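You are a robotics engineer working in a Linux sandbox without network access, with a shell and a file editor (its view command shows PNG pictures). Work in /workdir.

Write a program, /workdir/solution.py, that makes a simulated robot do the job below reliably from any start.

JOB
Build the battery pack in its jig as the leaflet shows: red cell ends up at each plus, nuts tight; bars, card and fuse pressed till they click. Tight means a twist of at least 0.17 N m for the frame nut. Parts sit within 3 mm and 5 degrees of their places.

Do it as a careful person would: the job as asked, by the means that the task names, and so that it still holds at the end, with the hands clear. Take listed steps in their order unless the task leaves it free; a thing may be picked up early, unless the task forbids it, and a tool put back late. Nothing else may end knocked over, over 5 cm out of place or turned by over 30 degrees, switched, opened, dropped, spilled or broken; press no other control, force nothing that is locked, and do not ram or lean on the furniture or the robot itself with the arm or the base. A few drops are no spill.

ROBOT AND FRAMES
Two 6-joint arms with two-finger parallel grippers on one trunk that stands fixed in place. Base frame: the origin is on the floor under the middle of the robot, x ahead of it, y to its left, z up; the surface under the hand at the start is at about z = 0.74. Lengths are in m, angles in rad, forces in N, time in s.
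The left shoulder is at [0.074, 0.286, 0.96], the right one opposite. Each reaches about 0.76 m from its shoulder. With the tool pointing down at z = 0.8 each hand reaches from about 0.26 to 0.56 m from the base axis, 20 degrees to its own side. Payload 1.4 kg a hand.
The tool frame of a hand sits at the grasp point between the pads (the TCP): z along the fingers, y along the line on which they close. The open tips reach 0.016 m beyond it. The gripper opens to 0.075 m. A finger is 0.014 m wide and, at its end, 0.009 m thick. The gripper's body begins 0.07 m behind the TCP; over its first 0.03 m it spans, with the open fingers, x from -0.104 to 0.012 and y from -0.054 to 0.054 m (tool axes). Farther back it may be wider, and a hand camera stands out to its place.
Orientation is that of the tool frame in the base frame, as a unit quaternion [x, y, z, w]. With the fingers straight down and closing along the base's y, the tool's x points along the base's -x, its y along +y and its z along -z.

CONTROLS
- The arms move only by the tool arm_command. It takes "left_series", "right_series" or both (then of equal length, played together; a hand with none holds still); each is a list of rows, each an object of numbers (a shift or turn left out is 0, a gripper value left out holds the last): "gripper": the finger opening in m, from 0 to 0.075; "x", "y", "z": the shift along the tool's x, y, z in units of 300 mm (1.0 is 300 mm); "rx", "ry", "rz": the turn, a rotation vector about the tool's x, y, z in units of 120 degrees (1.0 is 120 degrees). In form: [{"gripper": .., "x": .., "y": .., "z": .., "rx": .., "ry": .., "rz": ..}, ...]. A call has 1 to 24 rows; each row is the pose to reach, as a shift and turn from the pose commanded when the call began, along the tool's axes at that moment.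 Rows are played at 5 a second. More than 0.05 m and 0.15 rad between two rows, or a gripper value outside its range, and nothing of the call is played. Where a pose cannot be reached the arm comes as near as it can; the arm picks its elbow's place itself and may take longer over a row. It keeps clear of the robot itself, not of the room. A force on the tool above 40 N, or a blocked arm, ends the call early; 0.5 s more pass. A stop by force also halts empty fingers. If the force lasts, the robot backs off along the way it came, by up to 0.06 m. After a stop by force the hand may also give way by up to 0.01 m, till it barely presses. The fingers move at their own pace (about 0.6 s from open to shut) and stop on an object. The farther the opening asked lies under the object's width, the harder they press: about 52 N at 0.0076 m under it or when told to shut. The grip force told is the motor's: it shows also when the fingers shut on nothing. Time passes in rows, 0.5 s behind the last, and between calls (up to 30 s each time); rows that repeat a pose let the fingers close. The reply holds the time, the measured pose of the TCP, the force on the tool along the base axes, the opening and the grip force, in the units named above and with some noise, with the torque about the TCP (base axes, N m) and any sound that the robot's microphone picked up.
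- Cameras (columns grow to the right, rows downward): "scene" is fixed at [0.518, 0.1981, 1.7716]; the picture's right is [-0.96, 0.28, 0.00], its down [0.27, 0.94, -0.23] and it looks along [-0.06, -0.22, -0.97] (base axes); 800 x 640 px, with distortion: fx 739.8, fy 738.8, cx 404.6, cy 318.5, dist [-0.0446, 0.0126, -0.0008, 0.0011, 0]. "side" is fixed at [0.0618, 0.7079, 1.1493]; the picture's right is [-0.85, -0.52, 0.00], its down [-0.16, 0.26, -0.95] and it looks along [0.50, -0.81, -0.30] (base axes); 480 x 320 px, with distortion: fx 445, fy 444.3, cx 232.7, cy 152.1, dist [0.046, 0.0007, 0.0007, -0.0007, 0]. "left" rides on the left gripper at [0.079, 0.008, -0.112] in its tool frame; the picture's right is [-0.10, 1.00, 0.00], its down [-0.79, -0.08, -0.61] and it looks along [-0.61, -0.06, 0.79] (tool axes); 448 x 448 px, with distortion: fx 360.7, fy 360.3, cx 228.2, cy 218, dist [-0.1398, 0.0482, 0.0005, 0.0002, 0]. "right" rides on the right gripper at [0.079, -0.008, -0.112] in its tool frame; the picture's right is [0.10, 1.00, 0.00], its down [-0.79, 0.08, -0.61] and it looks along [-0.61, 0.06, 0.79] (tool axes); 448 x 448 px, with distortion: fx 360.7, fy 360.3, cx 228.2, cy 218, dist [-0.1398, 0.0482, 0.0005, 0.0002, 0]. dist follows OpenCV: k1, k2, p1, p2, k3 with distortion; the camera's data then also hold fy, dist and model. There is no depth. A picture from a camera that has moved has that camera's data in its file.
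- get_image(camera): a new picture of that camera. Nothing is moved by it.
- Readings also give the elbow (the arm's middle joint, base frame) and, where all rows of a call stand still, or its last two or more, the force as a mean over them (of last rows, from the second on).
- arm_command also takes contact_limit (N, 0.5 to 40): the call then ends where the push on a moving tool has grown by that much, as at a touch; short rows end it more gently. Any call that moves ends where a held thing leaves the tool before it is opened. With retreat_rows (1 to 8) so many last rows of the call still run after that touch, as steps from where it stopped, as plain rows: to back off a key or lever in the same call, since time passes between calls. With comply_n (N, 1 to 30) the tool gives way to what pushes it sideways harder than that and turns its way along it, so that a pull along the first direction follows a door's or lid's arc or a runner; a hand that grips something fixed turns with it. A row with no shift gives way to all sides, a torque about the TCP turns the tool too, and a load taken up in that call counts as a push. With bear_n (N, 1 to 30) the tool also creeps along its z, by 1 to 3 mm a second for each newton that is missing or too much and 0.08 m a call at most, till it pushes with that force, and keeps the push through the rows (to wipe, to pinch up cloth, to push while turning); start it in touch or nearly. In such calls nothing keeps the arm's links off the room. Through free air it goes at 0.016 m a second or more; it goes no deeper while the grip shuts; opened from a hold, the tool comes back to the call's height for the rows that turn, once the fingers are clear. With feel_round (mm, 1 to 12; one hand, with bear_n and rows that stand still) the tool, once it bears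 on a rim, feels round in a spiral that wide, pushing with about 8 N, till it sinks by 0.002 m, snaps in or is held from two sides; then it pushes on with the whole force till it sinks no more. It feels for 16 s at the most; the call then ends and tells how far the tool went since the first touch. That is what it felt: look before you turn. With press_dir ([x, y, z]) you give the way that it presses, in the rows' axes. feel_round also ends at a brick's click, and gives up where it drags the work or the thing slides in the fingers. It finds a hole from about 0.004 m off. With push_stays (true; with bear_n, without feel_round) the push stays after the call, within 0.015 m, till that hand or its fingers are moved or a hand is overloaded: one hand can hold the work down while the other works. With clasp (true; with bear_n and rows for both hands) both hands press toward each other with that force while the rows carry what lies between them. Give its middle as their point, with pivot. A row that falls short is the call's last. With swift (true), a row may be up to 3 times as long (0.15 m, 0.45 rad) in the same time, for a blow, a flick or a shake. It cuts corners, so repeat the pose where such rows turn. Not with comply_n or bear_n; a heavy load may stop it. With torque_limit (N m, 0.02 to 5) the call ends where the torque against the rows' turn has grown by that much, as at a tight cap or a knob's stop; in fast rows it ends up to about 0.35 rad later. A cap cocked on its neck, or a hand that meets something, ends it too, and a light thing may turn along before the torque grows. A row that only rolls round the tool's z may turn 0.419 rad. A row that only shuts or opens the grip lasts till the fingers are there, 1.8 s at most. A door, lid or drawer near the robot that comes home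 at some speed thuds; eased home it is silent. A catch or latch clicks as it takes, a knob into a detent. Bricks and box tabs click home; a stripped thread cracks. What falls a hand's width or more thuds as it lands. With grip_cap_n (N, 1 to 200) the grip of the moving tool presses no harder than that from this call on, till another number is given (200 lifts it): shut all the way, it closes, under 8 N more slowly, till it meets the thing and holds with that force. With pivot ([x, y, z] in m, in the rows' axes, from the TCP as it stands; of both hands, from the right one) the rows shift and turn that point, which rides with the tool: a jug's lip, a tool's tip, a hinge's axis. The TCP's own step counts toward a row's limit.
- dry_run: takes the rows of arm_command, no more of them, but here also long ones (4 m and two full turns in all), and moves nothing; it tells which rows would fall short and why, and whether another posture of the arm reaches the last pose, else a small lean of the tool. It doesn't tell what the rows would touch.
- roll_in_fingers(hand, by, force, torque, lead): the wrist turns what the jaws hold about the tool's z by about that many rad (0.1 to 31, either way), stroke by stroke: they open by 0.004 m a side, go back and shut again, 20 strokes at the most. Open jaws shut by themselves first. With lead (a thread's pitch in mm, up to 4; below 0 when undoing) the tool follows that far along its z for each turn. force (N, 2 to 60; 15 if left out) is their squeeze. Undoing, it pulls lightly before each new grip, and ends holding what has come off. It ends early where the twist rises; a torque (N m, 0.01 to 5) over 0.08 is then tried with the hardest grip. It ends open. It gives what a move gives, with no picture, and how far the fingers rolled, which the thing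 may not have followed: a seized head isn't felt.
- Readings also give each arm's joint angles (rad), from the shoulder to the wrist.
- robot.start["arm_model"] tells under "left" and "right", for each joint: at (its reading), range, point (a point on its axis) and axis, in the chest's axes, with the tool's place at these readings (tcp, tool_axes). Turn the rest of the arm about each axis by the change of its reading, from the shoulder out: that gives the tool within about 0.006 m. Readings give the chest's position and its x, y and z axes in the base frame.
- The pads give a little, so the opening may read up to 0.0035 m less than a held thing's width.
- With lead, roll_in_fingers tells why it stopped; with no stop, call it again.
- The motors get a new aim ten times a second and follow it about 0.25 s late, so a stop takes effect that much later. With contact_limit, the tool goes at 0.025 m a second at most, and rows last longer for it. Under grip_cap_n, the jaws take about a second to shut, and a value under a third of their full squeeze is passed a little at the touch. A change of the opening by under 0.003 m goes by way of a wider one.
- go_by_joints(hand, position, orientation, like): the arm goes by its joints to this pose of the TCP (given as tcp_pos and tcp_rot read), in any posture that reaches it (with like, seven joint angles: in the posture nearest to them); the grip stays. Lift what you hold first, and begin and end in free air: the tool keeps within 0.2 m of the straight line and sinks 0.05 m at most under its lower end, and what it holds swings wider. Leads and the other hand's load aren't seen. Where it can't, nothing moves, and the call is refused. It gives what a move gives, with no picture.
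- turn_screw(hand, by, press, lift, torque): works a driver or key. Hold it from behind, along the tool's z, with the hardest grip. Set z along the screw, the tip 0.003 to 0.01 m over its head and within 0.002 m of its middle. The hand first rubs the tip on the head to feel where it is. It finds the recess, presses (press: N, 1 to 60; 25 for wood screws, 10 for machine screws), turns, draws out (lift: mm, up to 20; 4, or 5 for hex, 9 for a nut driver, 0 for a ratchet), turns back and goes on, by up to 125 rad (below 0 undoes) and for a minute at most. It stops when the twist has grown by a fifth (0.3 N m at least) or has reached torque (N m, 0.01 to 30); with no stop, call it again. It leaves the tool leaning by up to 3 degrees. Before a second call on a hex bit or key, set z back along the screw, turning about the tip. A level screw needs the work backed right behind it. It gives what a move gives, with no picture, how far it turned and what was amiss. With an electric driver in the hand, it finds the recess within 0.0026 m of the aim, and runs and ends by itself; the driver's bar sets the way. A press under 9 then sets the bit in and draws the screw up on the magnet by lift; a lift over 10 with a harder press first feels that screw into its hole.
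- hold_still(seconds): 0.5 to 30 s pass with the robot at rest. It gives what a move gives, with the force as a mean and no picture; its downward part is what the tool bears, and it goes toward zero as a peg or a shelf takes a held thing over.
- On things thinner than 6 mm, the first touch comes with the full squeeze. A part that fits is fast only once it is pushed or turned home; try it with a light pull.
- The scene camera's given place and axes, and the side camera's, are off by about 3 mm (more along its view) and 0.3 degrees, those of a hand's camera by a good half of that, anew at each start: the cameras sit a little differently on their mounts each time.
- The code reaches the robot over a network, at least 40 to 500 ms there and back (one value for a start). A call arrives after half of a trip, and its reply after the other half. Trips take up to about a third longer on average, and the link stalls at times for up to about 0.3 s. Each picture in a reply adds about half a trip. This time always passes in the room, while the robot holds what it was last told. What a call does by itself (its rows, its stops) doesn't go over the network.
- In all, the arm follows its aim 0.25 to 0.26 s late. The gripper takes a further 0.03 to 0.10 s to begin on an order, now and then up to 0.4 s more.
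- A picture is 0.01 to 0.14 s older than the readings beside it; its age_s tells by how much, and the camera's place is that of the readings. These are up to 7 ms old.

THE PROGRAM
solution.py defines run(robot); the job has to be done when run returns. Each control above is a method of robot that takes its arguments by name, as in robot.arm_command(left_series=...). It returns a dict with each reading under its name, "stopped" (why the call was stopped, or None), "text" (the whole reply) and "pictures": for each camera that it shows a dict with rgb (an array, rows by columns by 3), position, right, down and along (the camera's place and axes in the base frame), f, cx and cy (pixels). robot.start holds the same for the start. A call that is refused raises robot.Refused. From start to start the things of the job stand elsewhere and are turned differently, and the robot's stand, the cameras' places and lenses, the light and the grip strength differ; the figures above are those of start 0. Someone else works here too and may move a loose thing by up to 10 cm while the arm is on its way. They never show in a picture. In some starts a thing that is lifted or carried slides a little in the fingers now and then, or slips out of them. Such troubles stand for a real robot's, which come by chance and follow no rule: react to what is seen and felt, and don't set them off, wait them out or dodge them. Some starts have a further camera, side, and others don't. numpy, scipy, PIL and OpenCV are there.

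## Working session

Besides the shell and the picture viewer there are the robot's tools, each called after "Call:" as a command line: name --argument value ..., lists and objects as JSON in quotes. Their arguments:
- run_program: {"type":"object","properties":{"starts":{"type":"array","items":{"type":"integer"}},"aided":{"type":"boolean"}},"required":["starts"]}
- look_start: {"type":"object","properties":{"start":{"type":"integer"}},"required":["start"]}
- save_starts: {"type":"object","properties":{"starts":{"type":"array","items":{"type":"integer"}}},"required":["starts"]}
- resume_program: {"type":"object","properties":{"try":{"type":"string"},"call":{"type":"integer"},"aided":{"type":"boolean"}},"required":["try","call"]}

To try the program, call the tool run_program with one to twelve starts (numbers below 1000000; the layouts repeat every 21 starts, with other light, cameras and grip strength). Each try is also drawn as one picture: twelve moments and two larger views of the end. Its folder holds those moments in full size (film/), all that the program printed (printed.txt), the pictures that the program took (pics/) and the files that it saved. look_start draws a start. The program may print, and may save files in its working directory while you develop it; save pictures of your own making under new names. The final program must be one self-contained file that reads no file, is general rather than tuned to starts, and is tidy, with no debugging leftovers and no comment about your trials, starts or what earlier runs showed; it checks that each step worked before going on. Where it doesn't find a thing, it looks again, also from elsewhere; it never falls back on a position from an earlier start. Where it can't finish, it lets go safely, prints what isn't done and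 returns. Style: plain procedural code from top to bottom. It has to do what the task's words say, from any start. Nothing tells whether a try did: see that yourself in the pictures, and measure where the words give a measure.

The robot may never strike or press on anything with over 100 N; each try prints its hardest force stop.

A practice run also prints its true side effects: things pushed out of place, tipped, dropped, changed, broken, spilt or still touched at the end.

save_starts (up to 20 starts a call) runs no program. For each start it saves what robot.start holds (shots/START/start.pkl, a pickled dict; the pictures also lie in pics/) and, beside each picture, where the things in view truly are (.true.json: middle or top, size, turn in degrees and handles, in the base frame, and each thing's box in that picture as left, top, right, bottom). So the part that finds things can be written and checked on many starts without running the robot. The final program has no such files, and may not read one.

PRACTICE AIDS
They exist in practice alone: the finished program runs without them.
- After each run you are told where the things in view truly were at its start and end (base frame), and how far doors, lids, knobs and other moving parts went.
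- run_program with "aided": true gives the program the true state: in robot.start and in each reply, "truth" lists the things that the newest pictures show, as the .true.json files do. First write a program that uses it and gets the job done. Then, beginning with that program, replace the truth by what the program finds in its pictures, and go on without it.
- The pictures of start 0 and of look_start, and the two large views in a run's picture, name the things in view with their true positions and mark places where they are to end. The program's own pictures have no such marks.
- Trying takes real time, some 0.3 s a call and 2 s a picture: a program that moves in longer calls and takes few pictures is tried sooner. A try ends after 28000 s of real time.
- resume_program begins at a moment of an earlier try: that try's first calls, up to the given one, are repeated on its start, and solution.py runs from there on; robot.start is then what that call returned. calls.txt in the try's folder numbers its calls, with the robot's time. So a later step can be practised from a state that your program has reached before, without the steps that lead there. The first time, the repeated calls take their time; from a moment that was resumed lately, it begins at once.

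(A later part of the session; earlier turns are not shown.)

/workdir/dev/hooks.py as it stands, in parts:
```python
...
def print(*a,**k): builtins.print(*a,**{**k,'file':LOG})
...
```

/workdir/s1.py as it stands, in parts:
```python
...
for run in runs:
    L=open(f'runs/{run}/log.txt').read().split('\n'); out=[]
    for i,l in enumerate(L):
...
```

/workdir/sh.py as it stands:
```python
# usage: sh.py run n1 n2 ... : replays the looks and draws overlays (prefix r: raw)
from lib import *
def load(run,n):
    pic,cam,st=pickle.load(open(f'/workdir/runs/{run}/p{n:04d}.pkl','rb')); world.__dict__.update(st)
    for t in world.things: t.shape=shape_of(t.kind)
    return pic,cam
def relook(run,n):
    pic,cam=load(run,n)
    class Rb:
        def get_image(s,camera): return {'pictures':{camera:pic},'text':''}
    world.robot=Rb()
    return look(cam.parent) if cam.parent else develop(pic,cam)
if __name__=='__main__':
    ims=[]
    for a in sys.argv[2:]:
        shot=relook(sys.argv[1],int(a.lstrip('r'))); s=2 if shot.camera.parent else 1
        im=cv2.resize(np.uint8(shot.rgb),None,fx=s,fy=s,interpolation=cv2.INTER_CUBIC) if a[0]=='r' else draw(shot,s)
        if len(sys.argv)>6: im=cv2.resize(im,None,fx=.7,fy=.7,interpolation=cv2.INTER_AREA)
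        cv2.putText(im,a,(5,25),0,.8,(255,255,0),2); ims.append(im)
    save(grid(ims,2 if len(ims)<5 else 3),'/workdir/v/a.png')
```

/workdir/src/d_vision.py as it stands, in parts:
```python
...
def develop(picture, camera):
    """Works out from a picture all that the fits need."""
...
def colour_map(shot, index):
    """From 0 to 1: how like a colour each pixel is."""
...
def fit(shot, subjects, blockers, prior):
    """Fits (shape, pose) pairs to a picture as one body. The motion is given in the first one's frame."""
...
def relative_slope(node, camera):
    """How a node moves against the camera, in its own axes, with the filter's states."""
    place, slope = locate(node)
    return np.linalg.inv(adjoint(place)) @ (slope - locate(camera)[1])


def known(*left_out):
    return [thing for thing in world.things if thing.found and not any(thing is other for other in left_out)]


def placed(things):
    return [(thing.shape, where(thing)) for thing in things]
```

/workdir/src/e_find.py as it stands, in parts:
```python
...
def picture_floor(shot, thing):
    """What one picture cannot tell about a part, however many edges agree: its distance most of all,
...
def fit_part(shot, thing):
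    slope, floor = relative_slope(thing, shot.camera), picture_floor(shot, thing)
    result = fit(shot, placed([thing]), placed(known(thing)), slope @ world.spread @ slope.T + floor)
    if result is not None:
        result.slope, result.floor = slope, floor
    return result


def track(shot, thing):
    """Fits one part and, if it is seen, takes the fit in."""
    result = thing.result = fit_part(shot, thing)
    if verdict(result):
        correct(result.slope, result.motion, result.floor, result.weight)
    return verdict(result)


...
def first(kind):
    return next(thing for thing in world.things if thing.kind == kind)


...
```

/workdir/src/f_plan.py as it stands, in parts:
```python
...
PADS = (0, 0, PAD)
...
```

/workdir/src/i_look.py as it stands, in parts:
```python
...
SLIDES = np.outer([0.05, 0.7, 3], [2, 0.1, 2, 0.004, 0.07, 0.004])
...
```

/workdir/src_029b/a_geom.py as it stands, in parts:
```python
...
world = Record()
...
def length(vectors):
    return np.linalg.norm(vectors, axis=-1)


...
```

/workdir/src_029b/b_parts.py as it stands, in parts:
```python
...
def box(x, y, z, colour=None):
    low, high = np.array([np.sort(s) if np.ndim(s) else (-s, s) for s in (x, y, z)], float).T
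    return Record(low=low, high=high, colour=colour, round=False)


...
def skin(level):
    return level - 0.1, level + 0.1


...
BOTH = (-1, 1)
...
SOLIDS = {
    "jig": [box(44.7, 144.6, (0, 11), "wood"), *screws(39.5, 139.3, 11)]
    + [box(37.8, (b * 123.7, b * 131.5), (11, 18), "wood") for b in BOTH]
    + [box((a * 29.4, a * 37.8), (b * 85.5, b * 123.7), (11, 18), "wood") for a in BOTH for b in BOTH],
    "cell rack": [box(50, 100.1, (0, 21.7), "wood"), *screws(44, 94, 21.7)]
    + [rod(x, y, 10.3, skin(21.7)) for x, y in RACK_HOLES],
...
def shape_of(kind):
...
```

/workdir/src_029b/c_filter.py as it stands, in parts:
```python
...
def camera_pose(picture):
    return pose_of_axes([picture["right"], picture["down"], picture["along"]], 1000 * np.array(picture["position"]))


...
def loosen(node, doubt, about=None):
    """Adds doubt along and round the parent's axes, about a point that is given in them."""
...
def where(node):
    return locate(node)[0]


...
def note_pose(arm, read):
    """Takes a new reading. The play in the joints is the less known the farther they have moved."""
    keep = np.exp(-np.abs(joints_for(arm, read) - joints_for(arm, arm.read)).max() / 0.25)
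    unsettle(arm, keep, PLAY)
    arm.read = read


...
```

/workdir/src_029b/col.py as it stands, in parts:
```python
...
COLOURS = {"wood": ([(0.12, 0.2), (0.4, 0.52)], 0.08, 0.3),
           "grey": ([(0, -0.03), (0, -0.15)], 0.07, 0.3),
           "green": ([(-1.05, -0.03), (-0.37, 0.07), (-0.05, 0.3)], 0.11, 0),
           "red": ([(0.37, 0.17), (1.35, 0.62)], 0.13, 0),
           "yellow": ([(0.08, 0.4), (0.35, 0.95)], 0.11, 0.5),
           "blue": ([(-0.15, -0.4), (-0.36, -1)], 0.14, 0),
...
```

View /workdir/v/a.png

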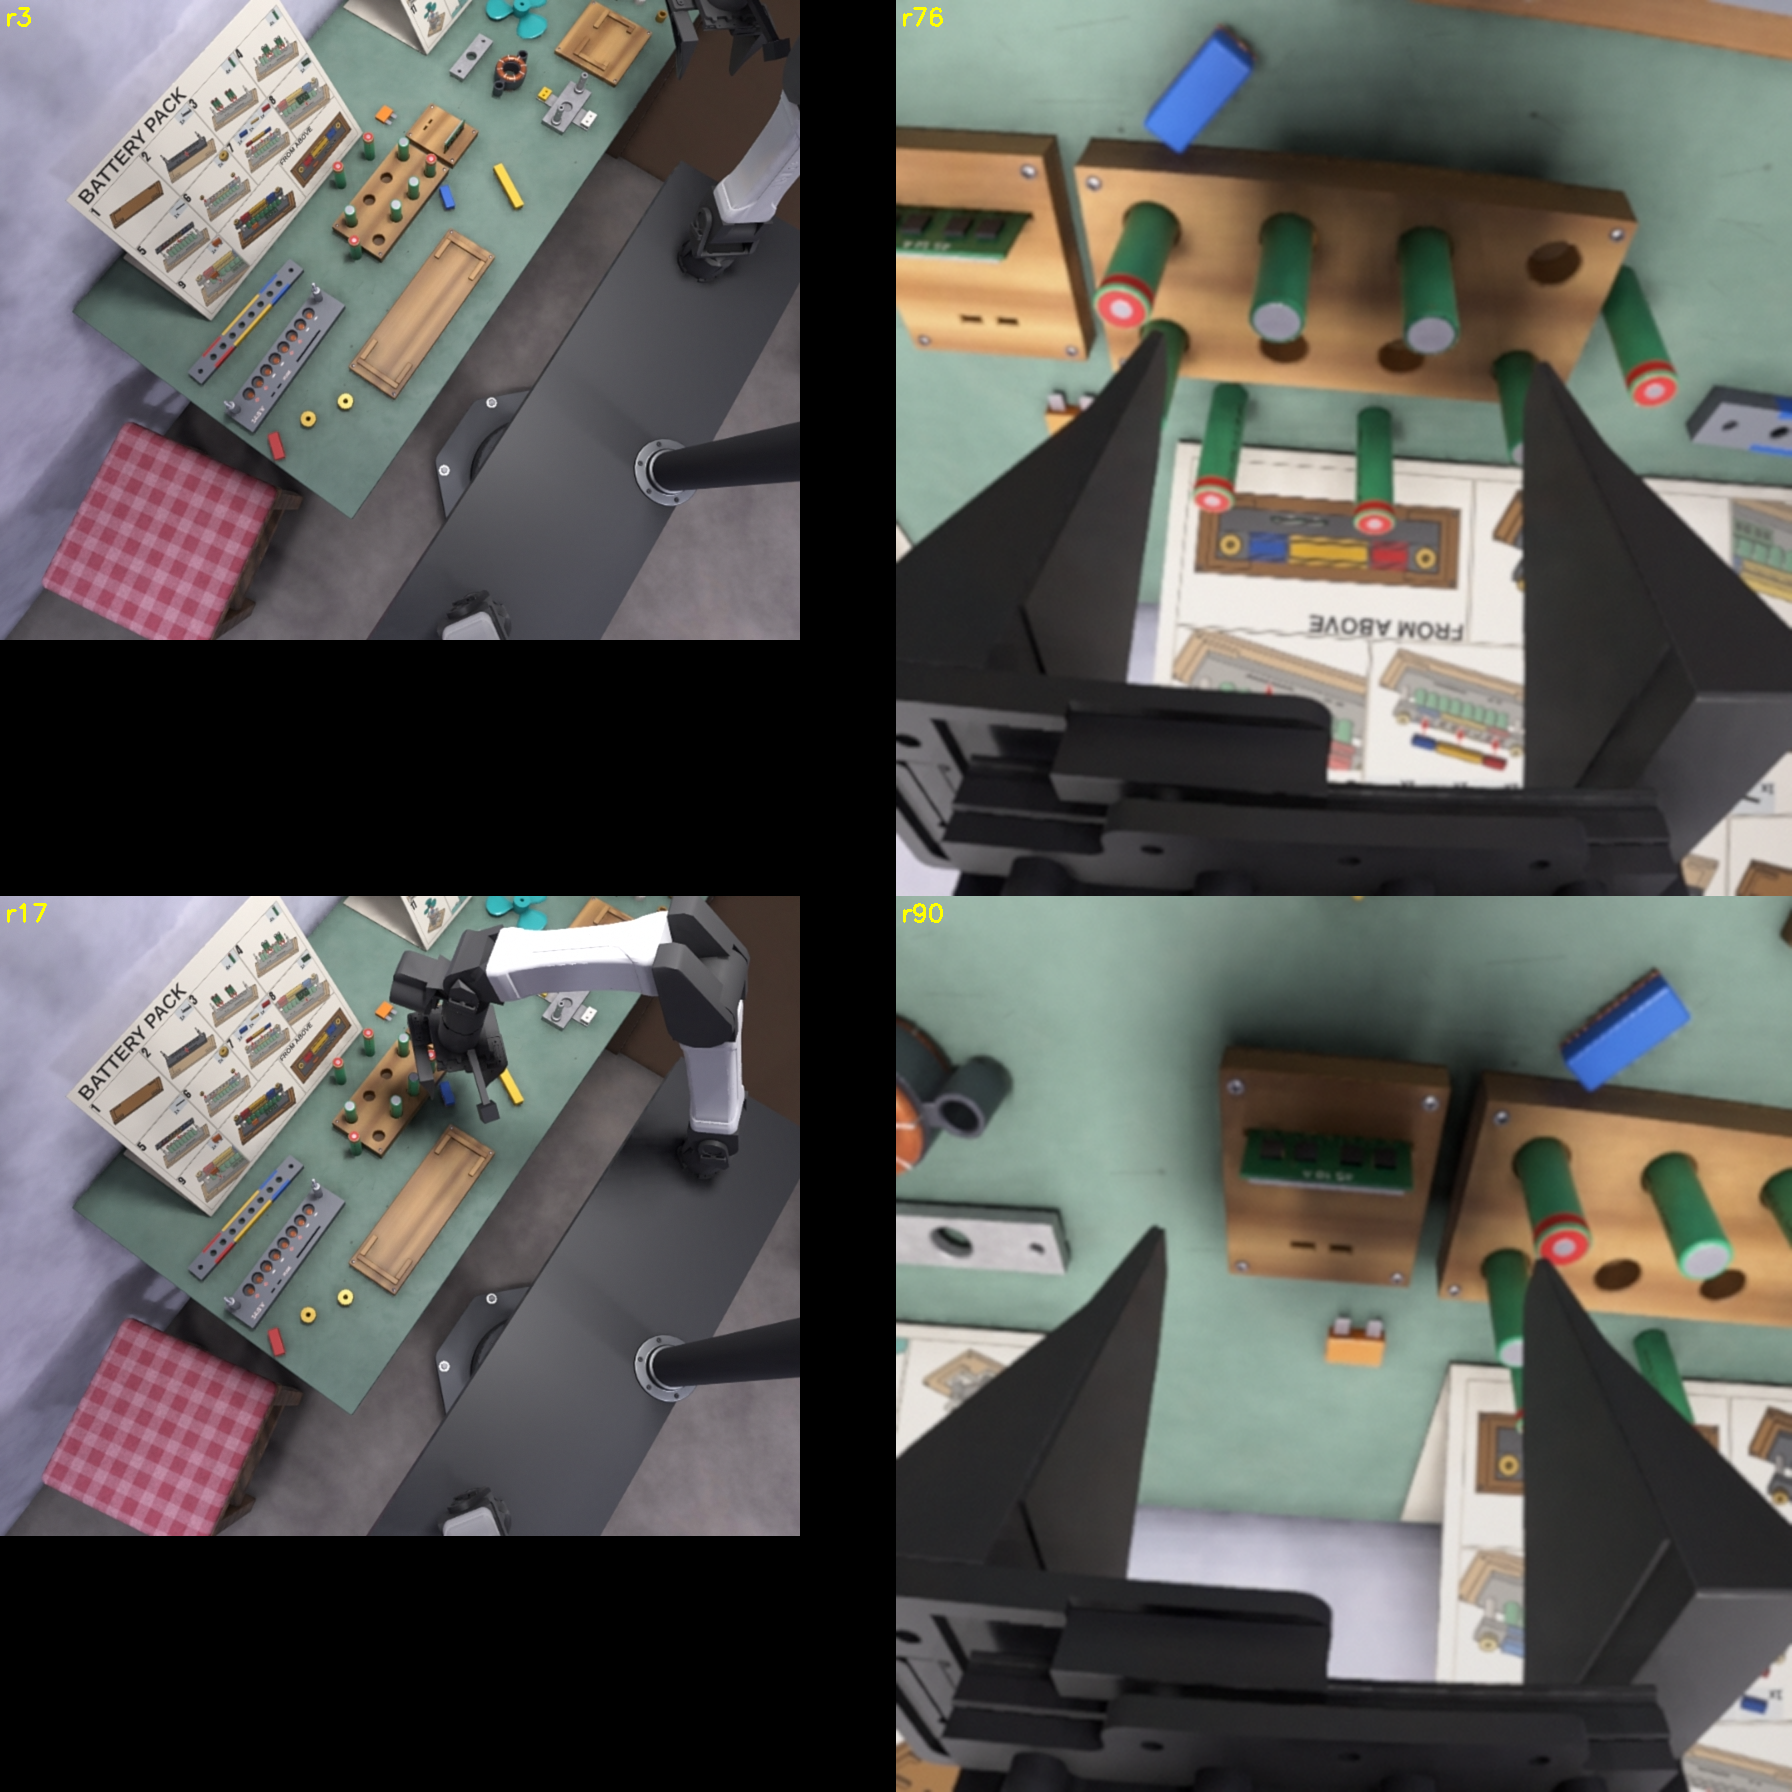

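```bash
cd /workdir; grep -H "TRIAL fuse face\|SLID fuse" runs/030_*/log.txt | sed 's/runs.030_start//; s/.log.txt//' | cut -c1-200
```

```text
147:      SLID fuse 6.0
155:TRIAL fuse face 0.65 F n192 h 10.2 9.0 8.6 [0.1 -0.4 9.6][-0.2 -10.6 0.0] -> [-0.3 -0.2 8.0][0.3 -11.3 0.2] slid [0.0 0.1 -0.0 0.1 0.0 -0.1]
155:TRIAL fuse face 0.65 W n209 h 9.5 9.4 9.8 [0.6 0.1 9.0][-0.1 -10.4 0.1] -> [-0.0 0.1 9.3][0.4 -10.6 0.3] slid [0.0 -0.0 0.0 0.0 -0.0 -0.1]
155:TRIAL fuse face 1 F n224 h 16.3 15.2 11.1 [1.9 0.7 15.7][0.1 -16.8 0.0] -> [-0.5 0.3 10.5][0.1 -19.0 1.0] slid [0.0 0.0 0.0 0.1 -0.0 -0.1]
155:      SLID fuse 6.0
161:      SLID fuse 6.0
161:TRIAL fuse face 0.65 F n229 h 12.9 12.7 20.0 [2.0 -1.3 12.4][-0.2 -10.5 0.3] -> [2.5 -6.0 19.0][1.5 -13.2 0.4] slid [-0.1 3.5 7.6 -2.2 0.1 0.3]
161:TRIAL fuse face 0.65 W n247 h 15.6 16.0 15.2 [-1.5 -0.9 15.0][-0.6 -9.4 0.2] -> [-1.1 -2.0 14.7][-0.2 -9.5 0.7] slid [-0.0 0.1 0.3 -0.1 0.0 -0.0]
161:TRIAL fuse face 1 F n265 h 15.7 15.3 16.1 [-2.3 -1.8 15.0][-0.3 -15.0 0.8] -> [-1.9 -2.7 15.4][-0.4 -15.8 0.7] slid [-0.0 0.0 0.1 -0.1 -0.0 -0.0]
161:      SLID fuse 6.0
176:TRIAL fuse face 0.65 F n170 h 17.9 18.0 17.5 [-0.1 0.7 17.3][-0.3 -10.4 0.3] -> [1.5 -3.0 16.8][-0.4 -12.1 -0.2] slid [0.0 0.1 -0.0 0.0 0.0 0.0]
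176:      SLID fuse 1.4
176:      SLID fuse 1.4
197:TRIAL fuse face 0.65 F n240 h 13.2 14.1 13.4 [1.3 0.2 12.6][-0.2 -10.5 0.2] -> [3.9 -1.1 12.3][-1.8 -13.1 0.2] slid [-0.0 0.0 0.0 0.1 0.1 0.2]
197:TRIAL fuse face 0.65 W n255 h 12.8 12.9 12.6 [4.3 0.2 12.2][0.0 -10.9 0.2] -> [5.6 -0.8 12.0][-0.2 -11.2 0.4] slid [-0.0 0.0 0.0 0.1 0.1 0.1]
197:TRIAL fuse face 1 F n269 h 12.7 12.9 13.6 [2.9 -2.8 11.9][-0.5 -16.8 -0.0] -> [6.1 -3.8 12.5][-1.5 -19.9 0.4] slid [-0.0 0.0 -0.0 0.1 0.1 0.1]
197:TRIAL fuse face 0.65 F n285 h 12.7 13.0 13.3 [1.3 -1.7 12.1][0.1 -10.6 -0.3] -> [3.1 -3.1 12.2][-1.5 -13.4 0.3] slid [-0.0 0.0 -0.0 0.0 0.0 0.0]
197:TRIAL fuse face 0.65 W n298 h 12.4 12.3 12.3 [2.1 0.1 11.9][-0.0 -10.4 0.0] -> [4.4 -2.2 11.6][-0.4 -11.1 -0.1] slid [-0.0 0.0 -0.0 0.0 0.0 0.0]
197:TRIAL fuse face 0.65 f n312 h 12.1 12.3 12.7 [2.2 -0.4 11.4][0.4 -10.9 -0.2] -> [2.7 -3.6 11.8][-1.1 -12.3 0.0] slid [-0.0 0.0 -0.0 0.0 0.0 0.0]
218:      SLID fuse 6.0
224:      SLID fuse 6.0
224:TRIAL fuse face 0.65 F n234 h 15.2 15.1 14.6 [2.0 -1.8 14.6][-0.2 -10.1 -0.1] -> [5.7 -0.9 14.0][0.0 -13.1 -0.3] slid [-0.1 0.0 0.1 -0.1 0.2 0.0]
224:TRIAL fuse face 0.65 W n248 h 15.3 16.0 16.0 [2.7 0.4 14.7][0.1 -10.9 -0.1] -> [6.9 1.5 15.4][0.1 -11.4 -0.3] slid [-0.0 0.0 0.1 -0.1 0.1 -0.1]
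224:TRIAL fuse face 1 F n260 h 15.7 11.9 11.1 [0.8 -1.0 14.9][-0.6 -16.0 -0.2] -> [-0.2 -0.3 10.1][1.3 -18.6 -0.1] slid [-0.0 -0.0 0.1 -0.1 0.0 0.0]
224:TRIAL fuse face 0.65 F n278 h 16.7 16.7 16.2 [0.4 0.2 16.1][-0.5 -10.1 0.1] -> [5.4 0.8 15.4][-0.7 -12.6 -0.4] slid [-0.0 0.0 -0.0 0.1 0.0 -0.0]
224:TRIAL fuse face 0.65 W n293 h 16.2 16.8 16.8 [3.3 -1.8 15.5][-0.3 -10.9 -0.1] -> [6.5 -2.2 16.0][-0.3 -11.2 -0.3] slid [-0.0 0.0 0.1 0.0 0.0 -0.0]
224:TRIAL fuse face 0.65 f n308 h 11.9 10.4 11.0 [-0.9 -0.9 11.4][-0.3 -10.2 -0.2] -> [0.1 0.3 9.9][-2.6 -10.1 0.1] slid [-0.0 0.0 -0.0 0.1 0.0 -0.0]
224:      SLID fuse 1.4
```

```bash
cd /workdir; grep -H "TRIAL card face\|SLID card" runs/030_*/log.txt | sed 's/runs.030_start//; s/.log.txt//' | cut -c1-200
```

```text
147:      SLID card 6.0
151:      SLID card 6.0
151:      SLID card 1.4
151:      SLID card 1.4
155:TRIAL card face 0.65 F n71 h 5.9 5.9 6.5 [-0.1 1.1 5.5][-0.2 -8.3 0.3] -> [-0.1 1.5 6.1][0.1 -8.0 0.2] slid [-0.1 0.1 0.1 0.2 0.1 0.0]
155:TRIAL card face 0.65 W n81 h 6.0 6.0 6.8 [0.4 -0.4 5.4][-0.7 -8.2 0.1] -> [-0.2 1.2 6.3][-0.4 -8.0 0.2] slid [-0.1 0.0 0.1 0.1 0.1 0.0]
155:TRIAL card face 1 F n93 h 15.4 9.6 10.1 [1.1 1.4 15.0][-0.1 -13.5 0.0] -> [-0.5 0.7 9.7][-0.2 -14.9 0.3] slid [-0.0 -0.0 0.1 0.1 0.0 0.0]
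155:TRIAL card face 0.65 F n106 h 16.6 7.6 7.7 [1.8 0.1 16.3][0.0 -8.6 -0.0] -> [-0.3 0.5 7.1][-0.6 -9.8 0.5] slid [-0.0 -0.1 0.1 -0.0 0.0 -0.0]
155:TRIAL card face 0.65 W n122 h 13.1 9.1 9.0 [-1.4 -1.8 12.3][-1.1 -8.2 0.1] -> [-2.3 -3.8 8.3][-1.1 -8.2 -0.1] slid [-0.0 -0.1 0.1 -0.0 0.0 0.0]
155:TRIAL card face 0.65 f n138 h 11.3 9.5 9.8 [-0.8 -2.3 10.6][-1.0 -8.1 0.2] -> [-4.2 -2.4 8.6][-2.0 -10.4 -0.1] slid [-0.0 -0.0 0.1 -0.0 0.0 0.0]
156:      SLID card 1.4
156:      SLID card 1.4
156:      SLID card 1.4
156:      SLID card 1.4
156:      SLID card 1.4
156:      SLID card 1.4
156:      SLID card 1.4
156:      SLID card 1.4
160:      SLID card 1.4
161:      SLID card 1.4
161:TRIAL card face 0.65 F n68 h 16.2 16.3 16.8 [3.9 -1.3 15.8][0.1 -9.1 -0.2] -> [3.0 -6.0 15.8][-1.1 -11.3 1.4] slid [-0.1 0.3 0.3 0.5 0.5 0.1]
161:TRIAL card face 0.65 W n80 h 17.5 16.6 17.3 [0.2 -1.0 17.1][-0.2 -8.6 -0.1] -> [3.3 -4.0 16.6][-0.7 -9.2 -0.2] slid [-0.0 -0.0 0.2 0.1 0.0 0.0]
161:TRIAL card face 1 F n92 h 17.5 17.4 17.9 [2.8 -1.7 17.0][-0.4 -13.4 -0.2] -> [4.3 -4.5 16.6][-1.5 -17.4 1.7] slid [0.0 -0.0 0.1 0.0 -0.0 -0.0]
161:TRIAL card face 0.65 F n106 h 7.2 7.2 6.9 [0.3 0.2 6.8][-0.1 -8.1 0.0] -> [0.2 -1.1 6.5][-0.2 -8.0 0.1] slid [-0.0 -0.1 0.1 -0.0 0.0 0.0]
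161:TRIAL card face 0.65 W n120 h 18.5 18.3 18.7 [5.0 -2.0 17.8][-0.8 -9.8 -0.2] -> [7.6 -4.6 18.0][-0.7 -10.4 -0.2] slid [-0.0 -0.0 0.1 0.0 0.0 0.0]
161:TRIAL card face 0.65 f n135 h 8.2 6.0 6.5 [-0.4 0.2 7.9][-0.1 -8.1 0.3] -> [-2.4 -0.7 5.5][-1.6 -9.3 0.4] slid [-0.0 -0.1 0.1 -0.1 0.0 0.0]
176:TRIAL card face 0.65 F n75 h 18.3 17.8 17.8 [0.8 0.2 17.8][-0.3 -8.3 0.1] -> [-0.3 -1.0 16.8][-1.4 -10.2 -0.2] slid [-0.0 0.1 0.0 0.0 -0.0 0.0]
176:TRIAL card face 0.65 W n88 h 6.6 6.6 6.4 [-0.2 -0.5 6.3][0.1 -8.5 0.2] -> [0.3 -1.1 6.0][-0.1 -8.4 0.2] slid [-0.1 0.0 0.0 -0.0 0.1 0.0]
176:TRIAL card face 1 F n107 h 14.4 8.9 8.0 [-0.8 -2.2 13.9][-0.4 -12.9 0.3] -> [-0.7 -4.9 6.2][-3.0 -11.3 0.3] slid [-0.1 0.0 0.0 -0.0 0.1 0.0]
176:TRIAL card face 0.65 F n120 h 6.0 6.0 6.0 [1.8 4.3 5.4][0.7 -9.1 0.4] -> [2.5 3.2 5.4][0.7 -9.2 0.4] slid [-0.0 0.0 0.0 0.0 0.0 0.0]
182:TRIAL card face 0.65 F n75 h 5.1 5.1 6.1 [0.5 1.1 4.7][-0.2 -8.6 0.1] -> [0.2 0.5 5.8][-0.1 -8.3 0.0] slid [-0.1 -0.0 0.1 -0.1 0.1 -0.0]
182:TRIAL card face 0.65 W n90 h 14.2 14.8 15.9 [0.7 -1.8 13.6][-0.6 -8.9 0.1] -> [0.3 -1.2 15.1][-0.9 -8.8 0.3] slid [0.0 -0.3 0.0 -0.3 -0.0 0.0]
182:TRIAL card face 1 F n103 h 15.1 7.9 8.5 [1.2 0.9 14.6][-0.3 -13.2 -0.0] -> [0.3 0.1 8.0][-0.5 -13.2 0.0] slid [-0.0 -0.1 0.1 -0.1 0.0 -0.0]
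182:      SLID card 6.0
182:TRIAL card face 0.65 F n117 h 15.2 11.7 4.9 [0.7 1.3 14.9][0.1 -8.6 0.0] -> [1.5 -0.5 2.2][-5.1 -9.4 -1.6] slid [-0.3 -1.9 -9.3 -5.4 0.4 -0.6]
182:TRIAL card face 0.65 W n132 h 12.6 12.5 12.8 [3.3 0.2 12.2][0.1 -9.3 0.1] -> [4.5 -1.7 12.3][-0.3 -9.8 0.5] slid [0.1 0.1 -0.1 0.0 -0.1 0.0]
182:TRIAL card face 0.65 f n144 h 12.7 11.6 12.9 [1.3 -2.6 12.2][-0.4 -8.6 -0.1] -> [-0.2 -5.4 12.3][-0.5 -10.7 0.8] slid [0.0 -0.0 0.0 -0.0 -0.0 -0.0]
197:TRIAL card face 0.65 F n70 h 15.7 5.7 5.0 [1.1 1.1 15.4][0.1 -8.9 0.2] -> [0.5 0.0 4.6][-0.3 -8.3 -1.2] slid [-0.1 0.1 0.1 -0.1 0.1 0.1]
197:TRIAL card face 0.65 W n86 h 9.1 7.8 6.2 [-1.0 -1.0 8.7][0.1 -8.1 -0.6] -> [0.3 -4.0 5.7][0.3 -8.2 -0.5] slid [-0.0 0.0 0.0 -0.0 0.0 0.0]
197:TRIAL card face 1 F n100 h 16.8 17.6 17.2 [2.9 -1.7 16.4][0.0 -12.9 -0.4] -> [8.0 -5.0 16.6][0.7 -15.6 0.8] slid [0.0 -0.0 0.0 -0.1 -0.0 0.0]
197:      SLID card 1.4
197:      SLID card 1.4
197:TRIAL card face 0.65 F n114 h 16.5 13.9 16.9 [0.0 -1.1 16.1][0.2 -8.6 -0.1] -> [0.1 -2.9 13.5][-6.2 -10.3 -0.8] slid [-0.1 -5.4 1.7 -8.5 0.2 0.3]
197:      SLID card 1.4
203:TRIAL card face 0.65 F n183 h 5.1 5.1 6.1 [-1.3 0.4 4.8][-0.1 -8.3 0.0] -> [0.0 0.1 5.8][0.1 -8.3 -0.0] slid [0.0 -0.0 0.1 -0.0 -0.0 -0.0]
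203:      SLID card 6.0
203:TRIAL card face 0.65 W n197 h 16.0 16.1 15.1 [1.5 -0.4 15.6][-0.2 -8.8 0.2] -> [4.7 1.6 14.8][0.0 -9.0 0.1] slid [-0.0 0.2 -0.6 -0.1 -0.0 0.0]
203:TRIAL card face 1 F n212 h 13.3 13.8 13.5 [0.3 -0.9 12.7][-0.4 -13.0 0.1] -> [2.8 -0.5 12.8][-0.8 -18.6 -0.1] slid [0.0 0.1 -0.2 0.0 -0.1 -0.0]
203:TRIAL card face 0.65 F n228 h 12.1 12.3 11.7 [0.8 -0.6 11.7][0.0 -8.7 -0.3] -> [4.2 0.5 10.8][-1.1 -13.3 0.7] slid [-0.0 0.2 -0.2 0.1 -0.0 -0.0]
203:TRIAL card face 0.65 W n243 h 11.2 11.0 10.8 [2.1 1.1 10.8][0.2 -9.0 -0.1] -> [6.7 -0.1 10.3][-0.2 -9.8 -0.3] slid [-0.0 0.1 -0.0 0.0 0.0 -0.0]
203:TRIAL card face 0.65 f n254 h 10.8 3.6 3.5 [0.2 -0.9 10.4][0.2 -8.7 -0.1] -> [0.8 3.7 2.9][-0.8 -10.8 -0.9] slid [-0.0 0.1 -0.1 0.0 0.0 -0.0]
218:TRIAL card face 0.65 F n70 h 14.6 5.8 5.0 [2.8 -0.5 14.3][-0.1 -8.6 -0.1] -> [0.8 1.7 3.9][-1.7 -9.7 -0.7] slid [-0.0 -0.1 0.0 -0.1 0.1 -0.2]
218:TRIAL card face 0.65 W n85 h 5.8 5.8 6.2 [1.5 1.0 5.4][0.2 -8.5 -0.6] -> [0.4 1.2 5.9][0.1 -8.3 -0.7] slid [-0.0 -0.0 0.0 -0.1 0.0 -0.1]
218:TRIAL card face 1 F n100 h 14.2 10.6 10.6 [1.1 -1.6 13.9][0.0 -13.6 0.1] -> [0.9 0.2 9.8][1.3 -13.3 0.2] slid [-0.0 -0.1 0.0 -0.0 0.1 0.0]
218:TRIAL card face 0.65 F n114 h 13.3 8.2 6.7 [1.8 -0.3 12.8][0.3 -8.7 -0.2] -> [0.2 2.0 6.2][-0.5 -8.6 0.0] slid [-0.0 -0.0 0.0 0.0 0.0 0.0]
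218:TRIAL card face 0.65 W n127 h 12.1 11.3 10.8 [1.6 -1.2 11.8][0.1 -8.7 -0.0] -> [-0.1 -0.0 10.3][-0.6 -8.3 -0.3] slid [-0.0 -0.1 0.0 -0.1 0.0 0.0]
218:TRIAL card face 0.65 f n140 h 11.1 10.5 9.3 [1.4 -0.3 10.7][0.3 -8.7 -0.1] -> [0.0 2.8 8.8][0.6 -9.8 -0.4] slid [-0.0 -0.1 0.0 -0.1 0.0 0.0]
224:TRIAL card face 0.65 F n65 h 13.9 2.6 2.5 [-0.3 1.0 13.6][0.1 -8.7 0.4] -> [0.5 0.5 2.0][0.3 -8.3 0.0] slid [-0.1 -0.1 0.1 -0.1 0.1 0.0]
224:TRIAL card face 0.65 W n76 h 13.1 10.2 10.3 [0.5 0.8 12.8][0.0 -8.8 0.1] -> [0.1 0.8 10.0][-0.1 -9.0 -0.2] slid [-0.0 -0.1 0.1 -0.1 0.0 0.0]
224:TRIAL card face 1 F n88 h 6.7 6.7 6.6 [-0.4 0.1 6.3][-0.3 -12.9 -0.1] -> [0.7 0.9 6.2][-0.3 -13.0 -0.1] slid [-0.0 -0.1 0.1 -0.1 0.0 -0.0]
224:TRIAL card face 0.65 F n102 h 14.6 3.8 3.6 [1.3 -0.5 14.2][0.1 -8.4 -0.1] -> [0.7 0.5 3.3][0.0 -9.7 0.2] slid [-0.0 -0.1 0.1 -0.2 0.0 0.0]
224:TRIAL card face 0.65 W n117 h 13.6 14.3 14.0 [2.4 -0.3 13.3][0.0 -8.6 -0.2] -> [5.8 -0.3 13.6][0.2 -9.5 -0.3] slid [0.0 -0.1 0.1 -0.2 0.0 0.0]
224:TRIAL card face 0.65 f n131 h 14.5 5.2 4.8 [0.6 -0.7 13.9][0.4 -9.0 -0.4] -> [0.5 1.2 4.4][-0.2 -8.9 -0.1] slid [-0.0 -0.1 0.1 -0.1 0.0 0.0]
```

```bash
cd /workdir; export OMP_NUM_THREADS=1; cat sh2.py; grep -n -A1 "SLID fuse 6" runs/030_start{155,161,224}/log.txt | cut -c1-260
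```

```text
# crops round a part: sh2.py run kind size n...
from sh import *
ims=[]; size=int(sys.argv[3])
for a in sys.argv[4:]:
    shot=relook(sys.argv[1],int(a)); c=[t for t in world.things if t.kind==sys.argv[2]]; t=min(c,key=lambda t:length(where(t)[:3,3]-where(shot.camera.parent or world.table)[:3,3])); s=max(2,round(440/size))
    p=np.clip(pixels_of(shot,apply(where(t),t.shape.middle)[None])[0],size/2,np.array(shot.rgb.shape[1::-1])-size/2); x,y=np.int32((p-size/2)*s)
    raw=cv2.resize(np.uint8(shot.rgb),None,fx=s,fy=s,interpolation=cv2.INTER_CUBIC); ov=draw(shot,s)
    im=np.vstack([i[y:y+size*s,x:x+size*s] for i in (raw,ov)]).copy(); cv2.putText(im,a,(5,25),0,.8,(255,255,0),2); ims.append(im)
save(grid(ims,4),'/workdir/v/a.png')
runs/030_start155/log.txt:272:      SLID fuse 6.0
runs/030_start155/log.txt-273-  226 look r hand [-2.5 -1.5 -1.8 0.4 -0.4 0.2] fuse 0.68/0.73[0.0 -3.0 5.8 2.0 0.0 0.0]
--
runs/030_start161/log.txt:270:      SLID fuse 6.0
runs/030_start161/log.txt-271-  229 look r hand [1.4 -0.4 0.6 0.1 -0.1 -0.2] holder 0.89/0.85[0.4 0.3 -0.3 -0.0 0.1 0.4] card 0.51/0.88[0.1 0.7 -0.0 0.0 0.0 -0.1] fuse 0.85/0.76[-0.1 3.5 7.6 -2.2 0.1 0.3]
--
runs/030_start161/log.txt:356:      SLID fuse 6.0
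runs/030_start161/log.txt-357-  299 look r hand [2.1 0.6 -0.4 0.1 0.0 0.1] holder 0.90/0.84[-0.3 0.3 -0.0 -0.1 0.1 0.1] fuse 0.64/0.65[-0.1 0.5 3.9 -3.0 0.2 0.2]
--
runs/030_start224/log.txt:271:      SLID fuse 6.0
runs/030_start224/log.txt-272-  225 look r hand [-0.7 -0.5 0.1 0.1 0.0 -0.1] fuse 0.66/0.80[-0.2 -0.4 2.1 -1.9 0.3 0.1]
```

```bash
cd /workdir; export OMP_NUM_THREADS=1; python sh2.py 030_start218 fuse 110 264 267 274 280; cp v/a.png v/b.png; python sh2.py 030_start161 fuse 110 229 $(grep -A60 "PICK w8" runs/030_start161/log.txt | grep look | head -3 | awk '{print $1}' | tr '\n' ' ')
```

```text
(no output)
```

View /workdir/v/b.png

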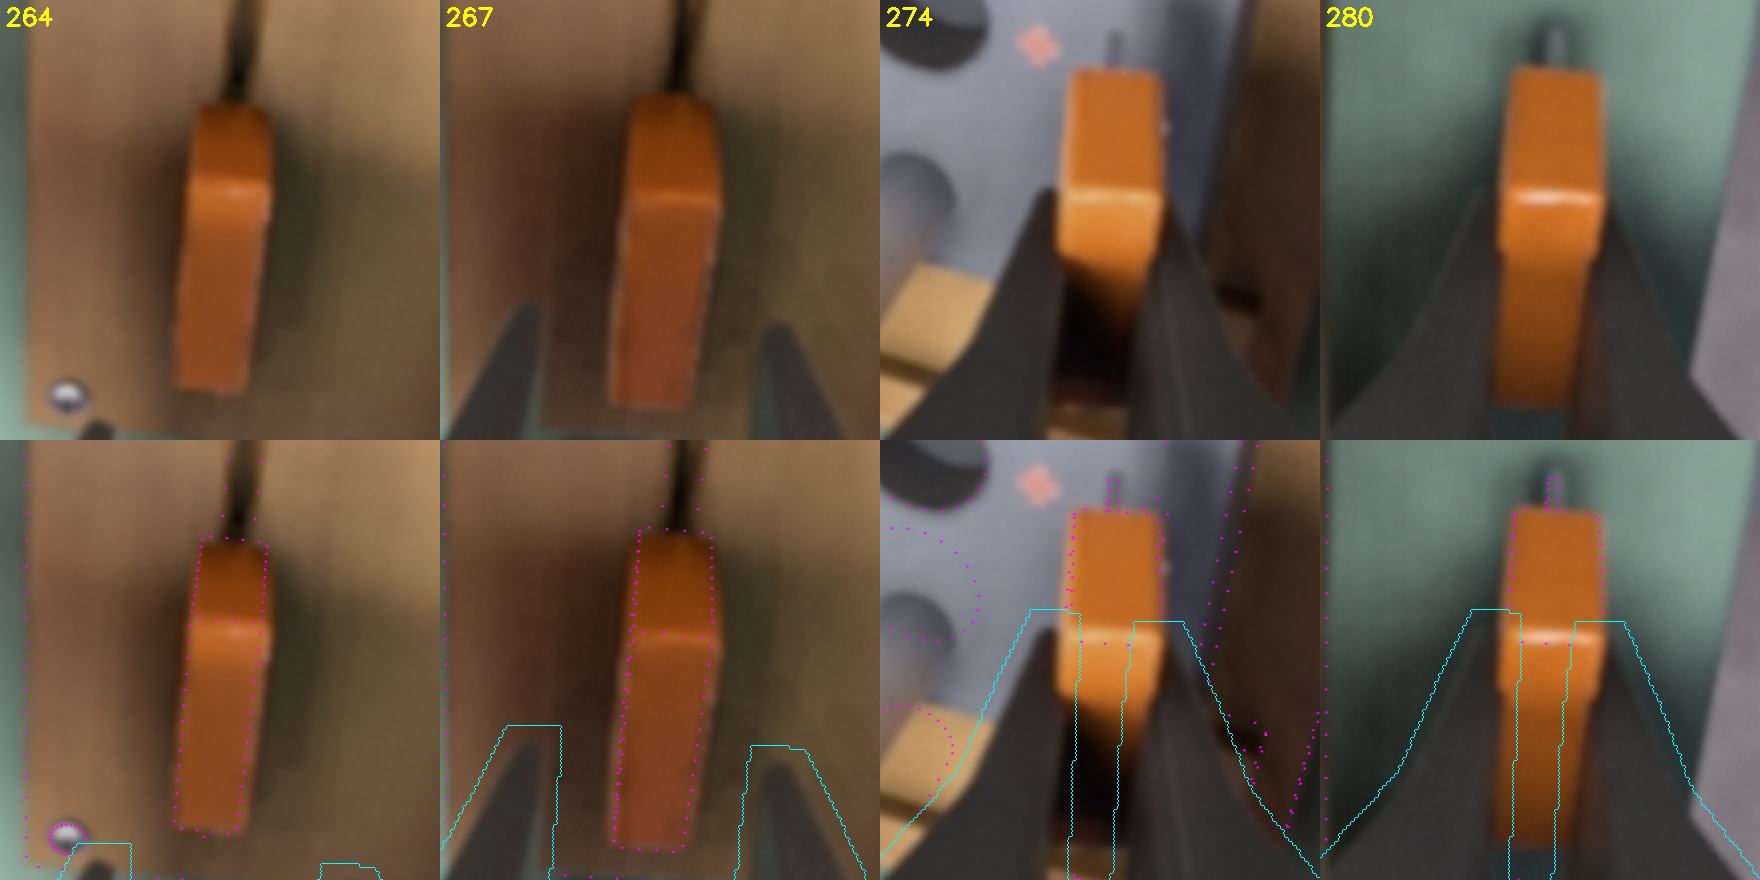

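View /workdir/v/a.png

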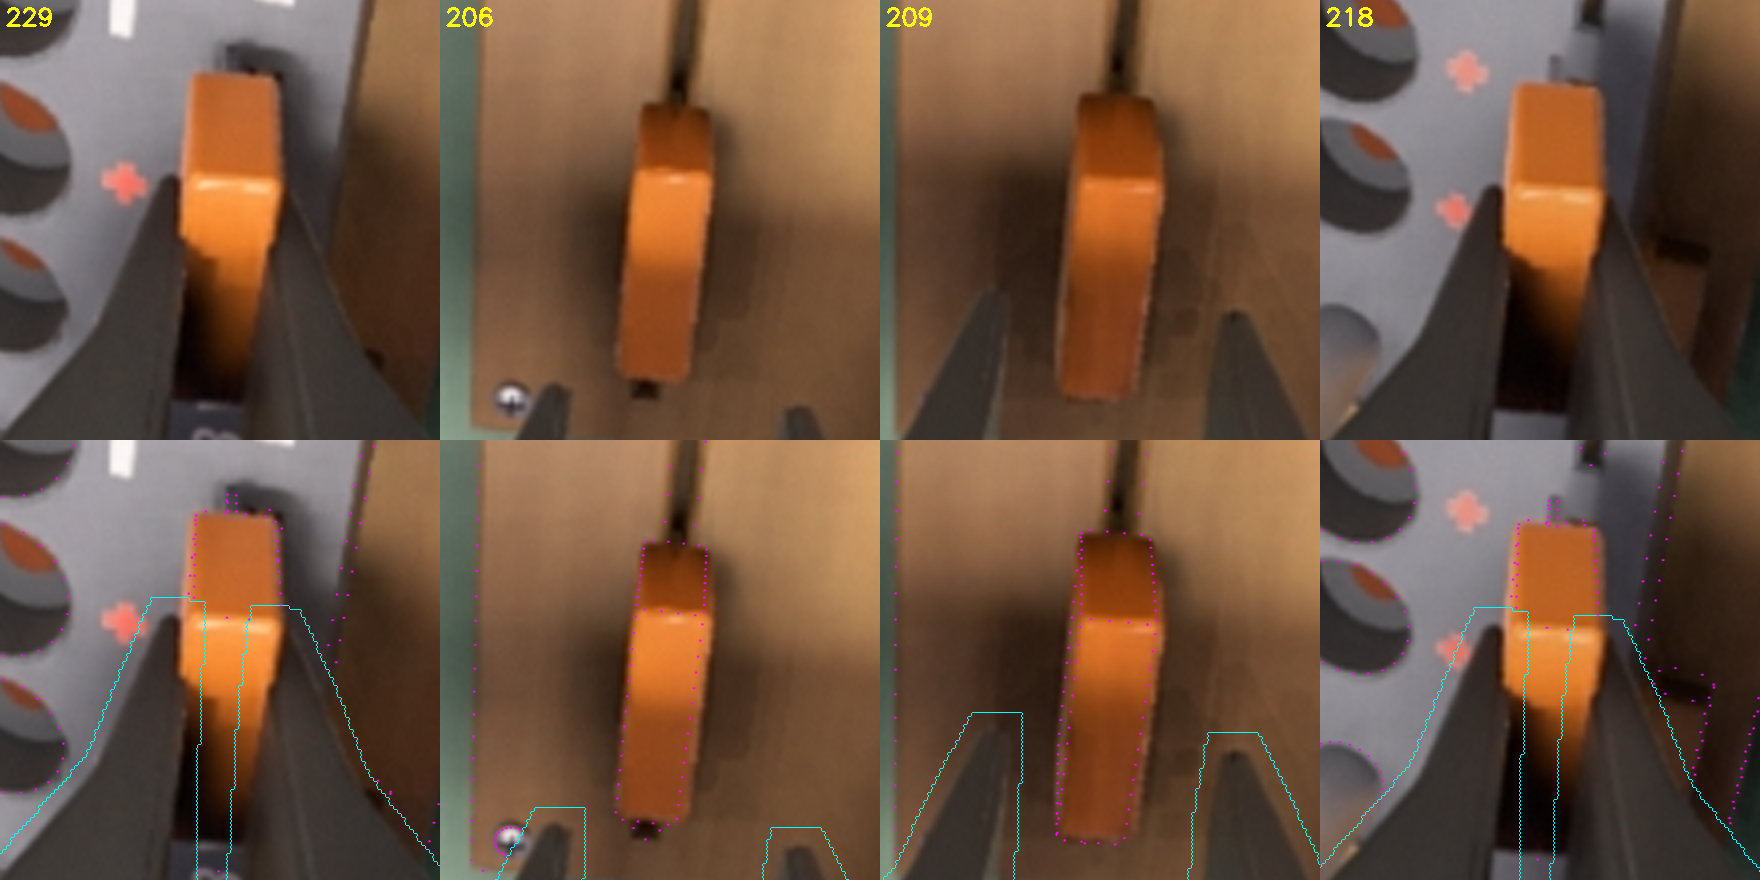

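```bash
cd /workdir; export OMP_NUM_THREADS=1; cat > x1.py <<'EOF'
from sh import *
import re
looks=[]
for k in (155,161,176,182,197,218,224):
    L=open(f'runs/030_start{k}/log.txt').read().split('\n')
    i=[j for j,l in enumerate(L) if l.startswith('PICK w8')]
    if not i: continue
    ns=[int(l.split()[0]) for l in L[i[0]:] if ' look r' in l][:4]
    looks+=[(k,n,j) for j,n in enumerate(ns)]
for half in (3.85,4.1,4.3,4.5,4.7,4.9):
    SOLIDS['fuse'][0]=box(half,14.5,(11,30.6),'orange'); shape_of.cache_clear()
    out={0:[],1:[],2:[]}; dz=[]
    for k,n,j in looks:
        if j>2: continue
        pic,cam=load(f'030_start{k}',n); arm=cam.parent
        note_pose(arm, camera_pose(pic) @ np.linalg.inv(arm.mount)); shot=develop(pic,cam); t=first('fuse')
        for o in known(t):
            if length(where(o)[:3,3]-where(t)[:3,3])<150: track(shot,o)
        r=fit_part(shot,t)
        if r: out[j].append(r.support)
        if j==2:
            loosen(t,SLIDES[2],PADS); r=fit_part(shot,t); dz.append(r.motion[2])
    print(half,[np.round(np.mean(v),3) for v in out.values()],np.round(dz,1))
EOF
python x1.py
```

```text
3.85 [np.float64(0.611), np.float64(0.594), np.float64(0.595)] [-4.2  2.9 -2.4 -3.3  7.2 -2.9]
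4.1 [np.float64(0.618), np.float64(0.64), np.float64(0.719)] [-5.7  3.1 -2.1 -3.3  6.3  3.3]
4.3 [np.float64(0.814), np.float64(0.686), np.float64(0.76)] [-5.6 -2.4 -1.9 -1.5 -5.1 -2.6]
4.5 [np.float64(0.891), np.float64(0.769), np.float64(0.773)] [ 0.3 -3.  -2.6 -3.5 -4.9 -2.4]
4.7 [np.float64(0.845), np.float64(0.793), np.float64(0.646)] [-1.6 -2.9 -2.4 -3.7 -5.  -3.2]
4.9 [np.float64(0.736), np.float64(0.773), np.float64(0.521)] [-5.8 -3.2 -5.8 -3.6 -5.6 -7. ]
```

```bash
cd /workdir; export OMP_NUM_THREADS=1; cat > x2.py <<'EOF'
from sh import *
import copy
kind=sys.argv[1]
cases=[]
runs=[f'030_start{k}' for k in (147,151,155,160,161,176,182,197,218,224)]
for run in runs:
    L=open(f'runs/{run}/log.txt').read().split('\n')
    for i,l in enumerate(L):
        if l.startswith('PICK') and f' {kind} ' in l:
            ns=[int(x.split()[0]) for x in L[i:] if ' look ' in x][:3]
            for j,n in enumerate(ns):
                pic,cam=load(run,n); arm=cam.parent
                note_pose(arm, camera_pose(pic) @ np.linalg.inv(arm.mount)); shot=develop(pic,cam); t=first(kind)
                for o in known(t):
                    if length(where(o)[:3,3]-where(t)[:3,3])<120: track(shot,o)
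                slope,floor=relative_slope(t,shot.camera),picture_floor(shot,t)
                tag=l.split()[1]+('H' if t.parent.kind=='arm' else 'T' if where(t)[2,2]<.5 else 'R')
                prior=slope@world.spread@slope.T+floor+np.diag([.5,.5,.5,.01,.01,.01])**2
                colour_map(shot,list(COLOURS).index('green'))
                shot.camera=Record(pose=where(cam))
                cases.append((tag,shot,where(t),[p for p in placed(known(t)) if length(p[1][:3,3]-where(t)[:3,3])<150],prior))
                shot.field=shot.field.astype(np.float32)
where=lambda c:c.pose
import lib; lib.where=where
def make(p):
    if kind=='fuse': return [box(p[0],p[1],(p[2],p[3]),'orange')]+[box(p[4],(b*p[5],b*p[6]),(0,p[2]),'silver') for b in BOTH]
    return [box(p[0],p[1],(0,p[2]),"green"),box((p[0],p[3]),p[4],(p[5],p[6])),box(skin(-p[0]),26.4,(0,9.1))]+[box((-p[7],-p[0]),(y-3.95,y+3.95),(p[8],p[9])) for y in (-20.2,-8.1,8.1,20.2)]
def score(p):
    SOLIDS[kind]=make(p); shape_of.cache_clear(); s=shape_of(kind); out={}
    for tag,shot,place,bl,prior in cases:
        r=fit(shot,[(s,place)],bl,prior)
        out.setdefault(tag,[]).append(r.support if r else 0)
    return np.mean(sum(out.values(),[])),{k:round(float(np.mean(v)),2) for k,v in out.items()}
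p=[4.5,14.5,11,30.6,.45,4.7,11.5] if kind=='fuse' else [.8,30.15,38.3,3.35,27.8,16.5,37.4,3,19.3,29]
print(len(cases)); best=score(p); print(p,best)
for rnd in range(1):
  for i in range(len(p)):
    row=[]
    for d in (-.8,-.4,-.2,0,.2,.4,.8):
        q=list(p); q[i]=round(q[i]+d,2)
        if q[i]<.26: continue
        row.append((score(q),q))
    print(i,[(q[i],round(s[0],3)) for s,q in row]); (best,p)=max(row,key=lambda r:r[0][0])
  print(p,best,flush=True)
EOF
(timeout 560 python x2.py fuse > v/f.txt 2>&1 &  timeout 560 python x2.py card > v/c.txt 2>&1; wait); sed 's/np.float64//g' v/f.txt v/c.txt
```

```text
78
[4.5, 14.5, 11, 30.6, 0.45, 4.7, 11.5] ((0.801665494519831), {'w29T': 0.79, 'w29H': 0.78, 'w8R': 0.84, 'w8H': 0.79})
0 [(3.7, (0.755)), (4.1, (0.775)), (4.3, (0.803)), (4.5, (0.802)), (4.7, (0.774)), (4.9, (0.734)), (5.3, (0.688))]
1 [(13.7, (0.793)), (14.1, (0.83)), (14.3, (0.826)), (14.5, (0.803)), (14.7, (0.788)), (14.9, (0.767)), (15.3, (0.725))]
2 [(10.2, (0.757)), (10.6, (0.799)), (10.8, (0.815)), (11, (0.83)), (11.2, (0.841)), (11.4, (0.827)), (11.8, (0.824))]
3 [(29.8, (0.817)), (30.2, (0.836)), (30.4, (0.838)), (30.6, (0.841)), (30.8, (0.833)), (31.0, (0.826)), (31.4, (0.796))]
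4 [(0.45, (0.841)), (0.65, (0.838)), (0.85, (0.838)), (1.25, (0.822))]
5 [(3.9, (0.738)), (4.3, (0.807)), (4.5, (0.836)), (4.7, (0.841)), (4.9, (0.823)), (5.1, (0.794)), (5.5, (0.739))]
6 [(10.7, (0.763)), (11.1, (0.814)), (11.3, (0.83)), (11.5, (0.841)), (11.7, (0.827)), (11.9, (0.799)), (12.3, (0.752))]
[4.3, 14.1, 11.2, 30.6, 0.45, 4.7, 11.5] ((0.8407092444672352), {'w29T': 0.84, 'w29H': 0.83, 'w8R': 0.86, 'w8H': 0.83})
57
[0.8, 30.15, 38.3, 3.35, 27.8, 16.5, 37.4, 3, 19.3, 29] ((0.39807660925798555), {'w60R': 0.82, 'w60H': 0.6, 'w6R': 0.69, 'w6H': 0.62, 'w29R': 0.0})
0 [(0.4, (0.341)), (0.6, (0.361)), (0.8, (0.398)), (1.0, (0.433)), (1.2, (0.428)), (1.6, (0.385))]
1 [(29.35, (0.421)), (29.75, (0.428)), (29.95, (0.429)), (30.15, (0.433)), (30.35, (0.435)), (30.55, (0.433)), (30.95, (0.421))]
2 [(37.5, (0.432)), (37.9, (0.432)), (38.1, (0.437)), (38.3, (0.435)), (38.5, (0.43)), (38.7, (0.425)), (39.1, (0.418))]
3 [(2.55, (0.396)), (2.95, (0.426)), (3.15, (0.436)), (3.35, (0.437)), (3.55, (0.438)), (3.75, (0.422)), (4.15, (0.412))]
4 [(27.0, (0.441)), (27.4, (0.442)), (27.6, (0.439)), (27.8, (0.438)), (28.0, (0.435)), (28.2, (0.432)), (28.6, (0.43))]
5 [(15.7, (0.439)), (16.1, (0.44)), (16.3, (0.441)), (16.5, (0.442)), (16.7, (0.442)), (16.9, (0.442)), (17.3, (0.443))]
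6 [(36.6, (0.439)), (37.0, (0.439)), (37.2, (0.44)), (37.4, (0.443)), (37.6, (0.44)), (37.8, (0.441)), (38.2, (0.433))]
7 [(2.2, (0.441)), (2.6, (0.434)), (2.8, (0.434)), (3, (0.443)), (3.2, (0.44)), (3.4, (0.441)), (3.8, (0.413))]
8 [(18.5, (0.433)), (18.9, (0.443)), (19.1, (0.442)), (19.3, (0.443)), (19.5, (0.442)), (19.7, (0.437)), (20.1, (0.439))]
9 [(28.2, (0.433)), (28.6, (0.44)), (28.8, (0.439)), (29, (0.443)), (29.2, (0.443)), (29.4, (0.446)), (29.8, (0.446))]
[1.0, 30.35, 38.1, 3.55, 27.4, 17.3, 37.4, 3, 19.3, 29.8] ((0.4464706795454866), {'w60R': 0.86, 'w60H': 0.6, 'w6R': 0.8, 'w6H': 0.71, 'w29R': 0.0})
```

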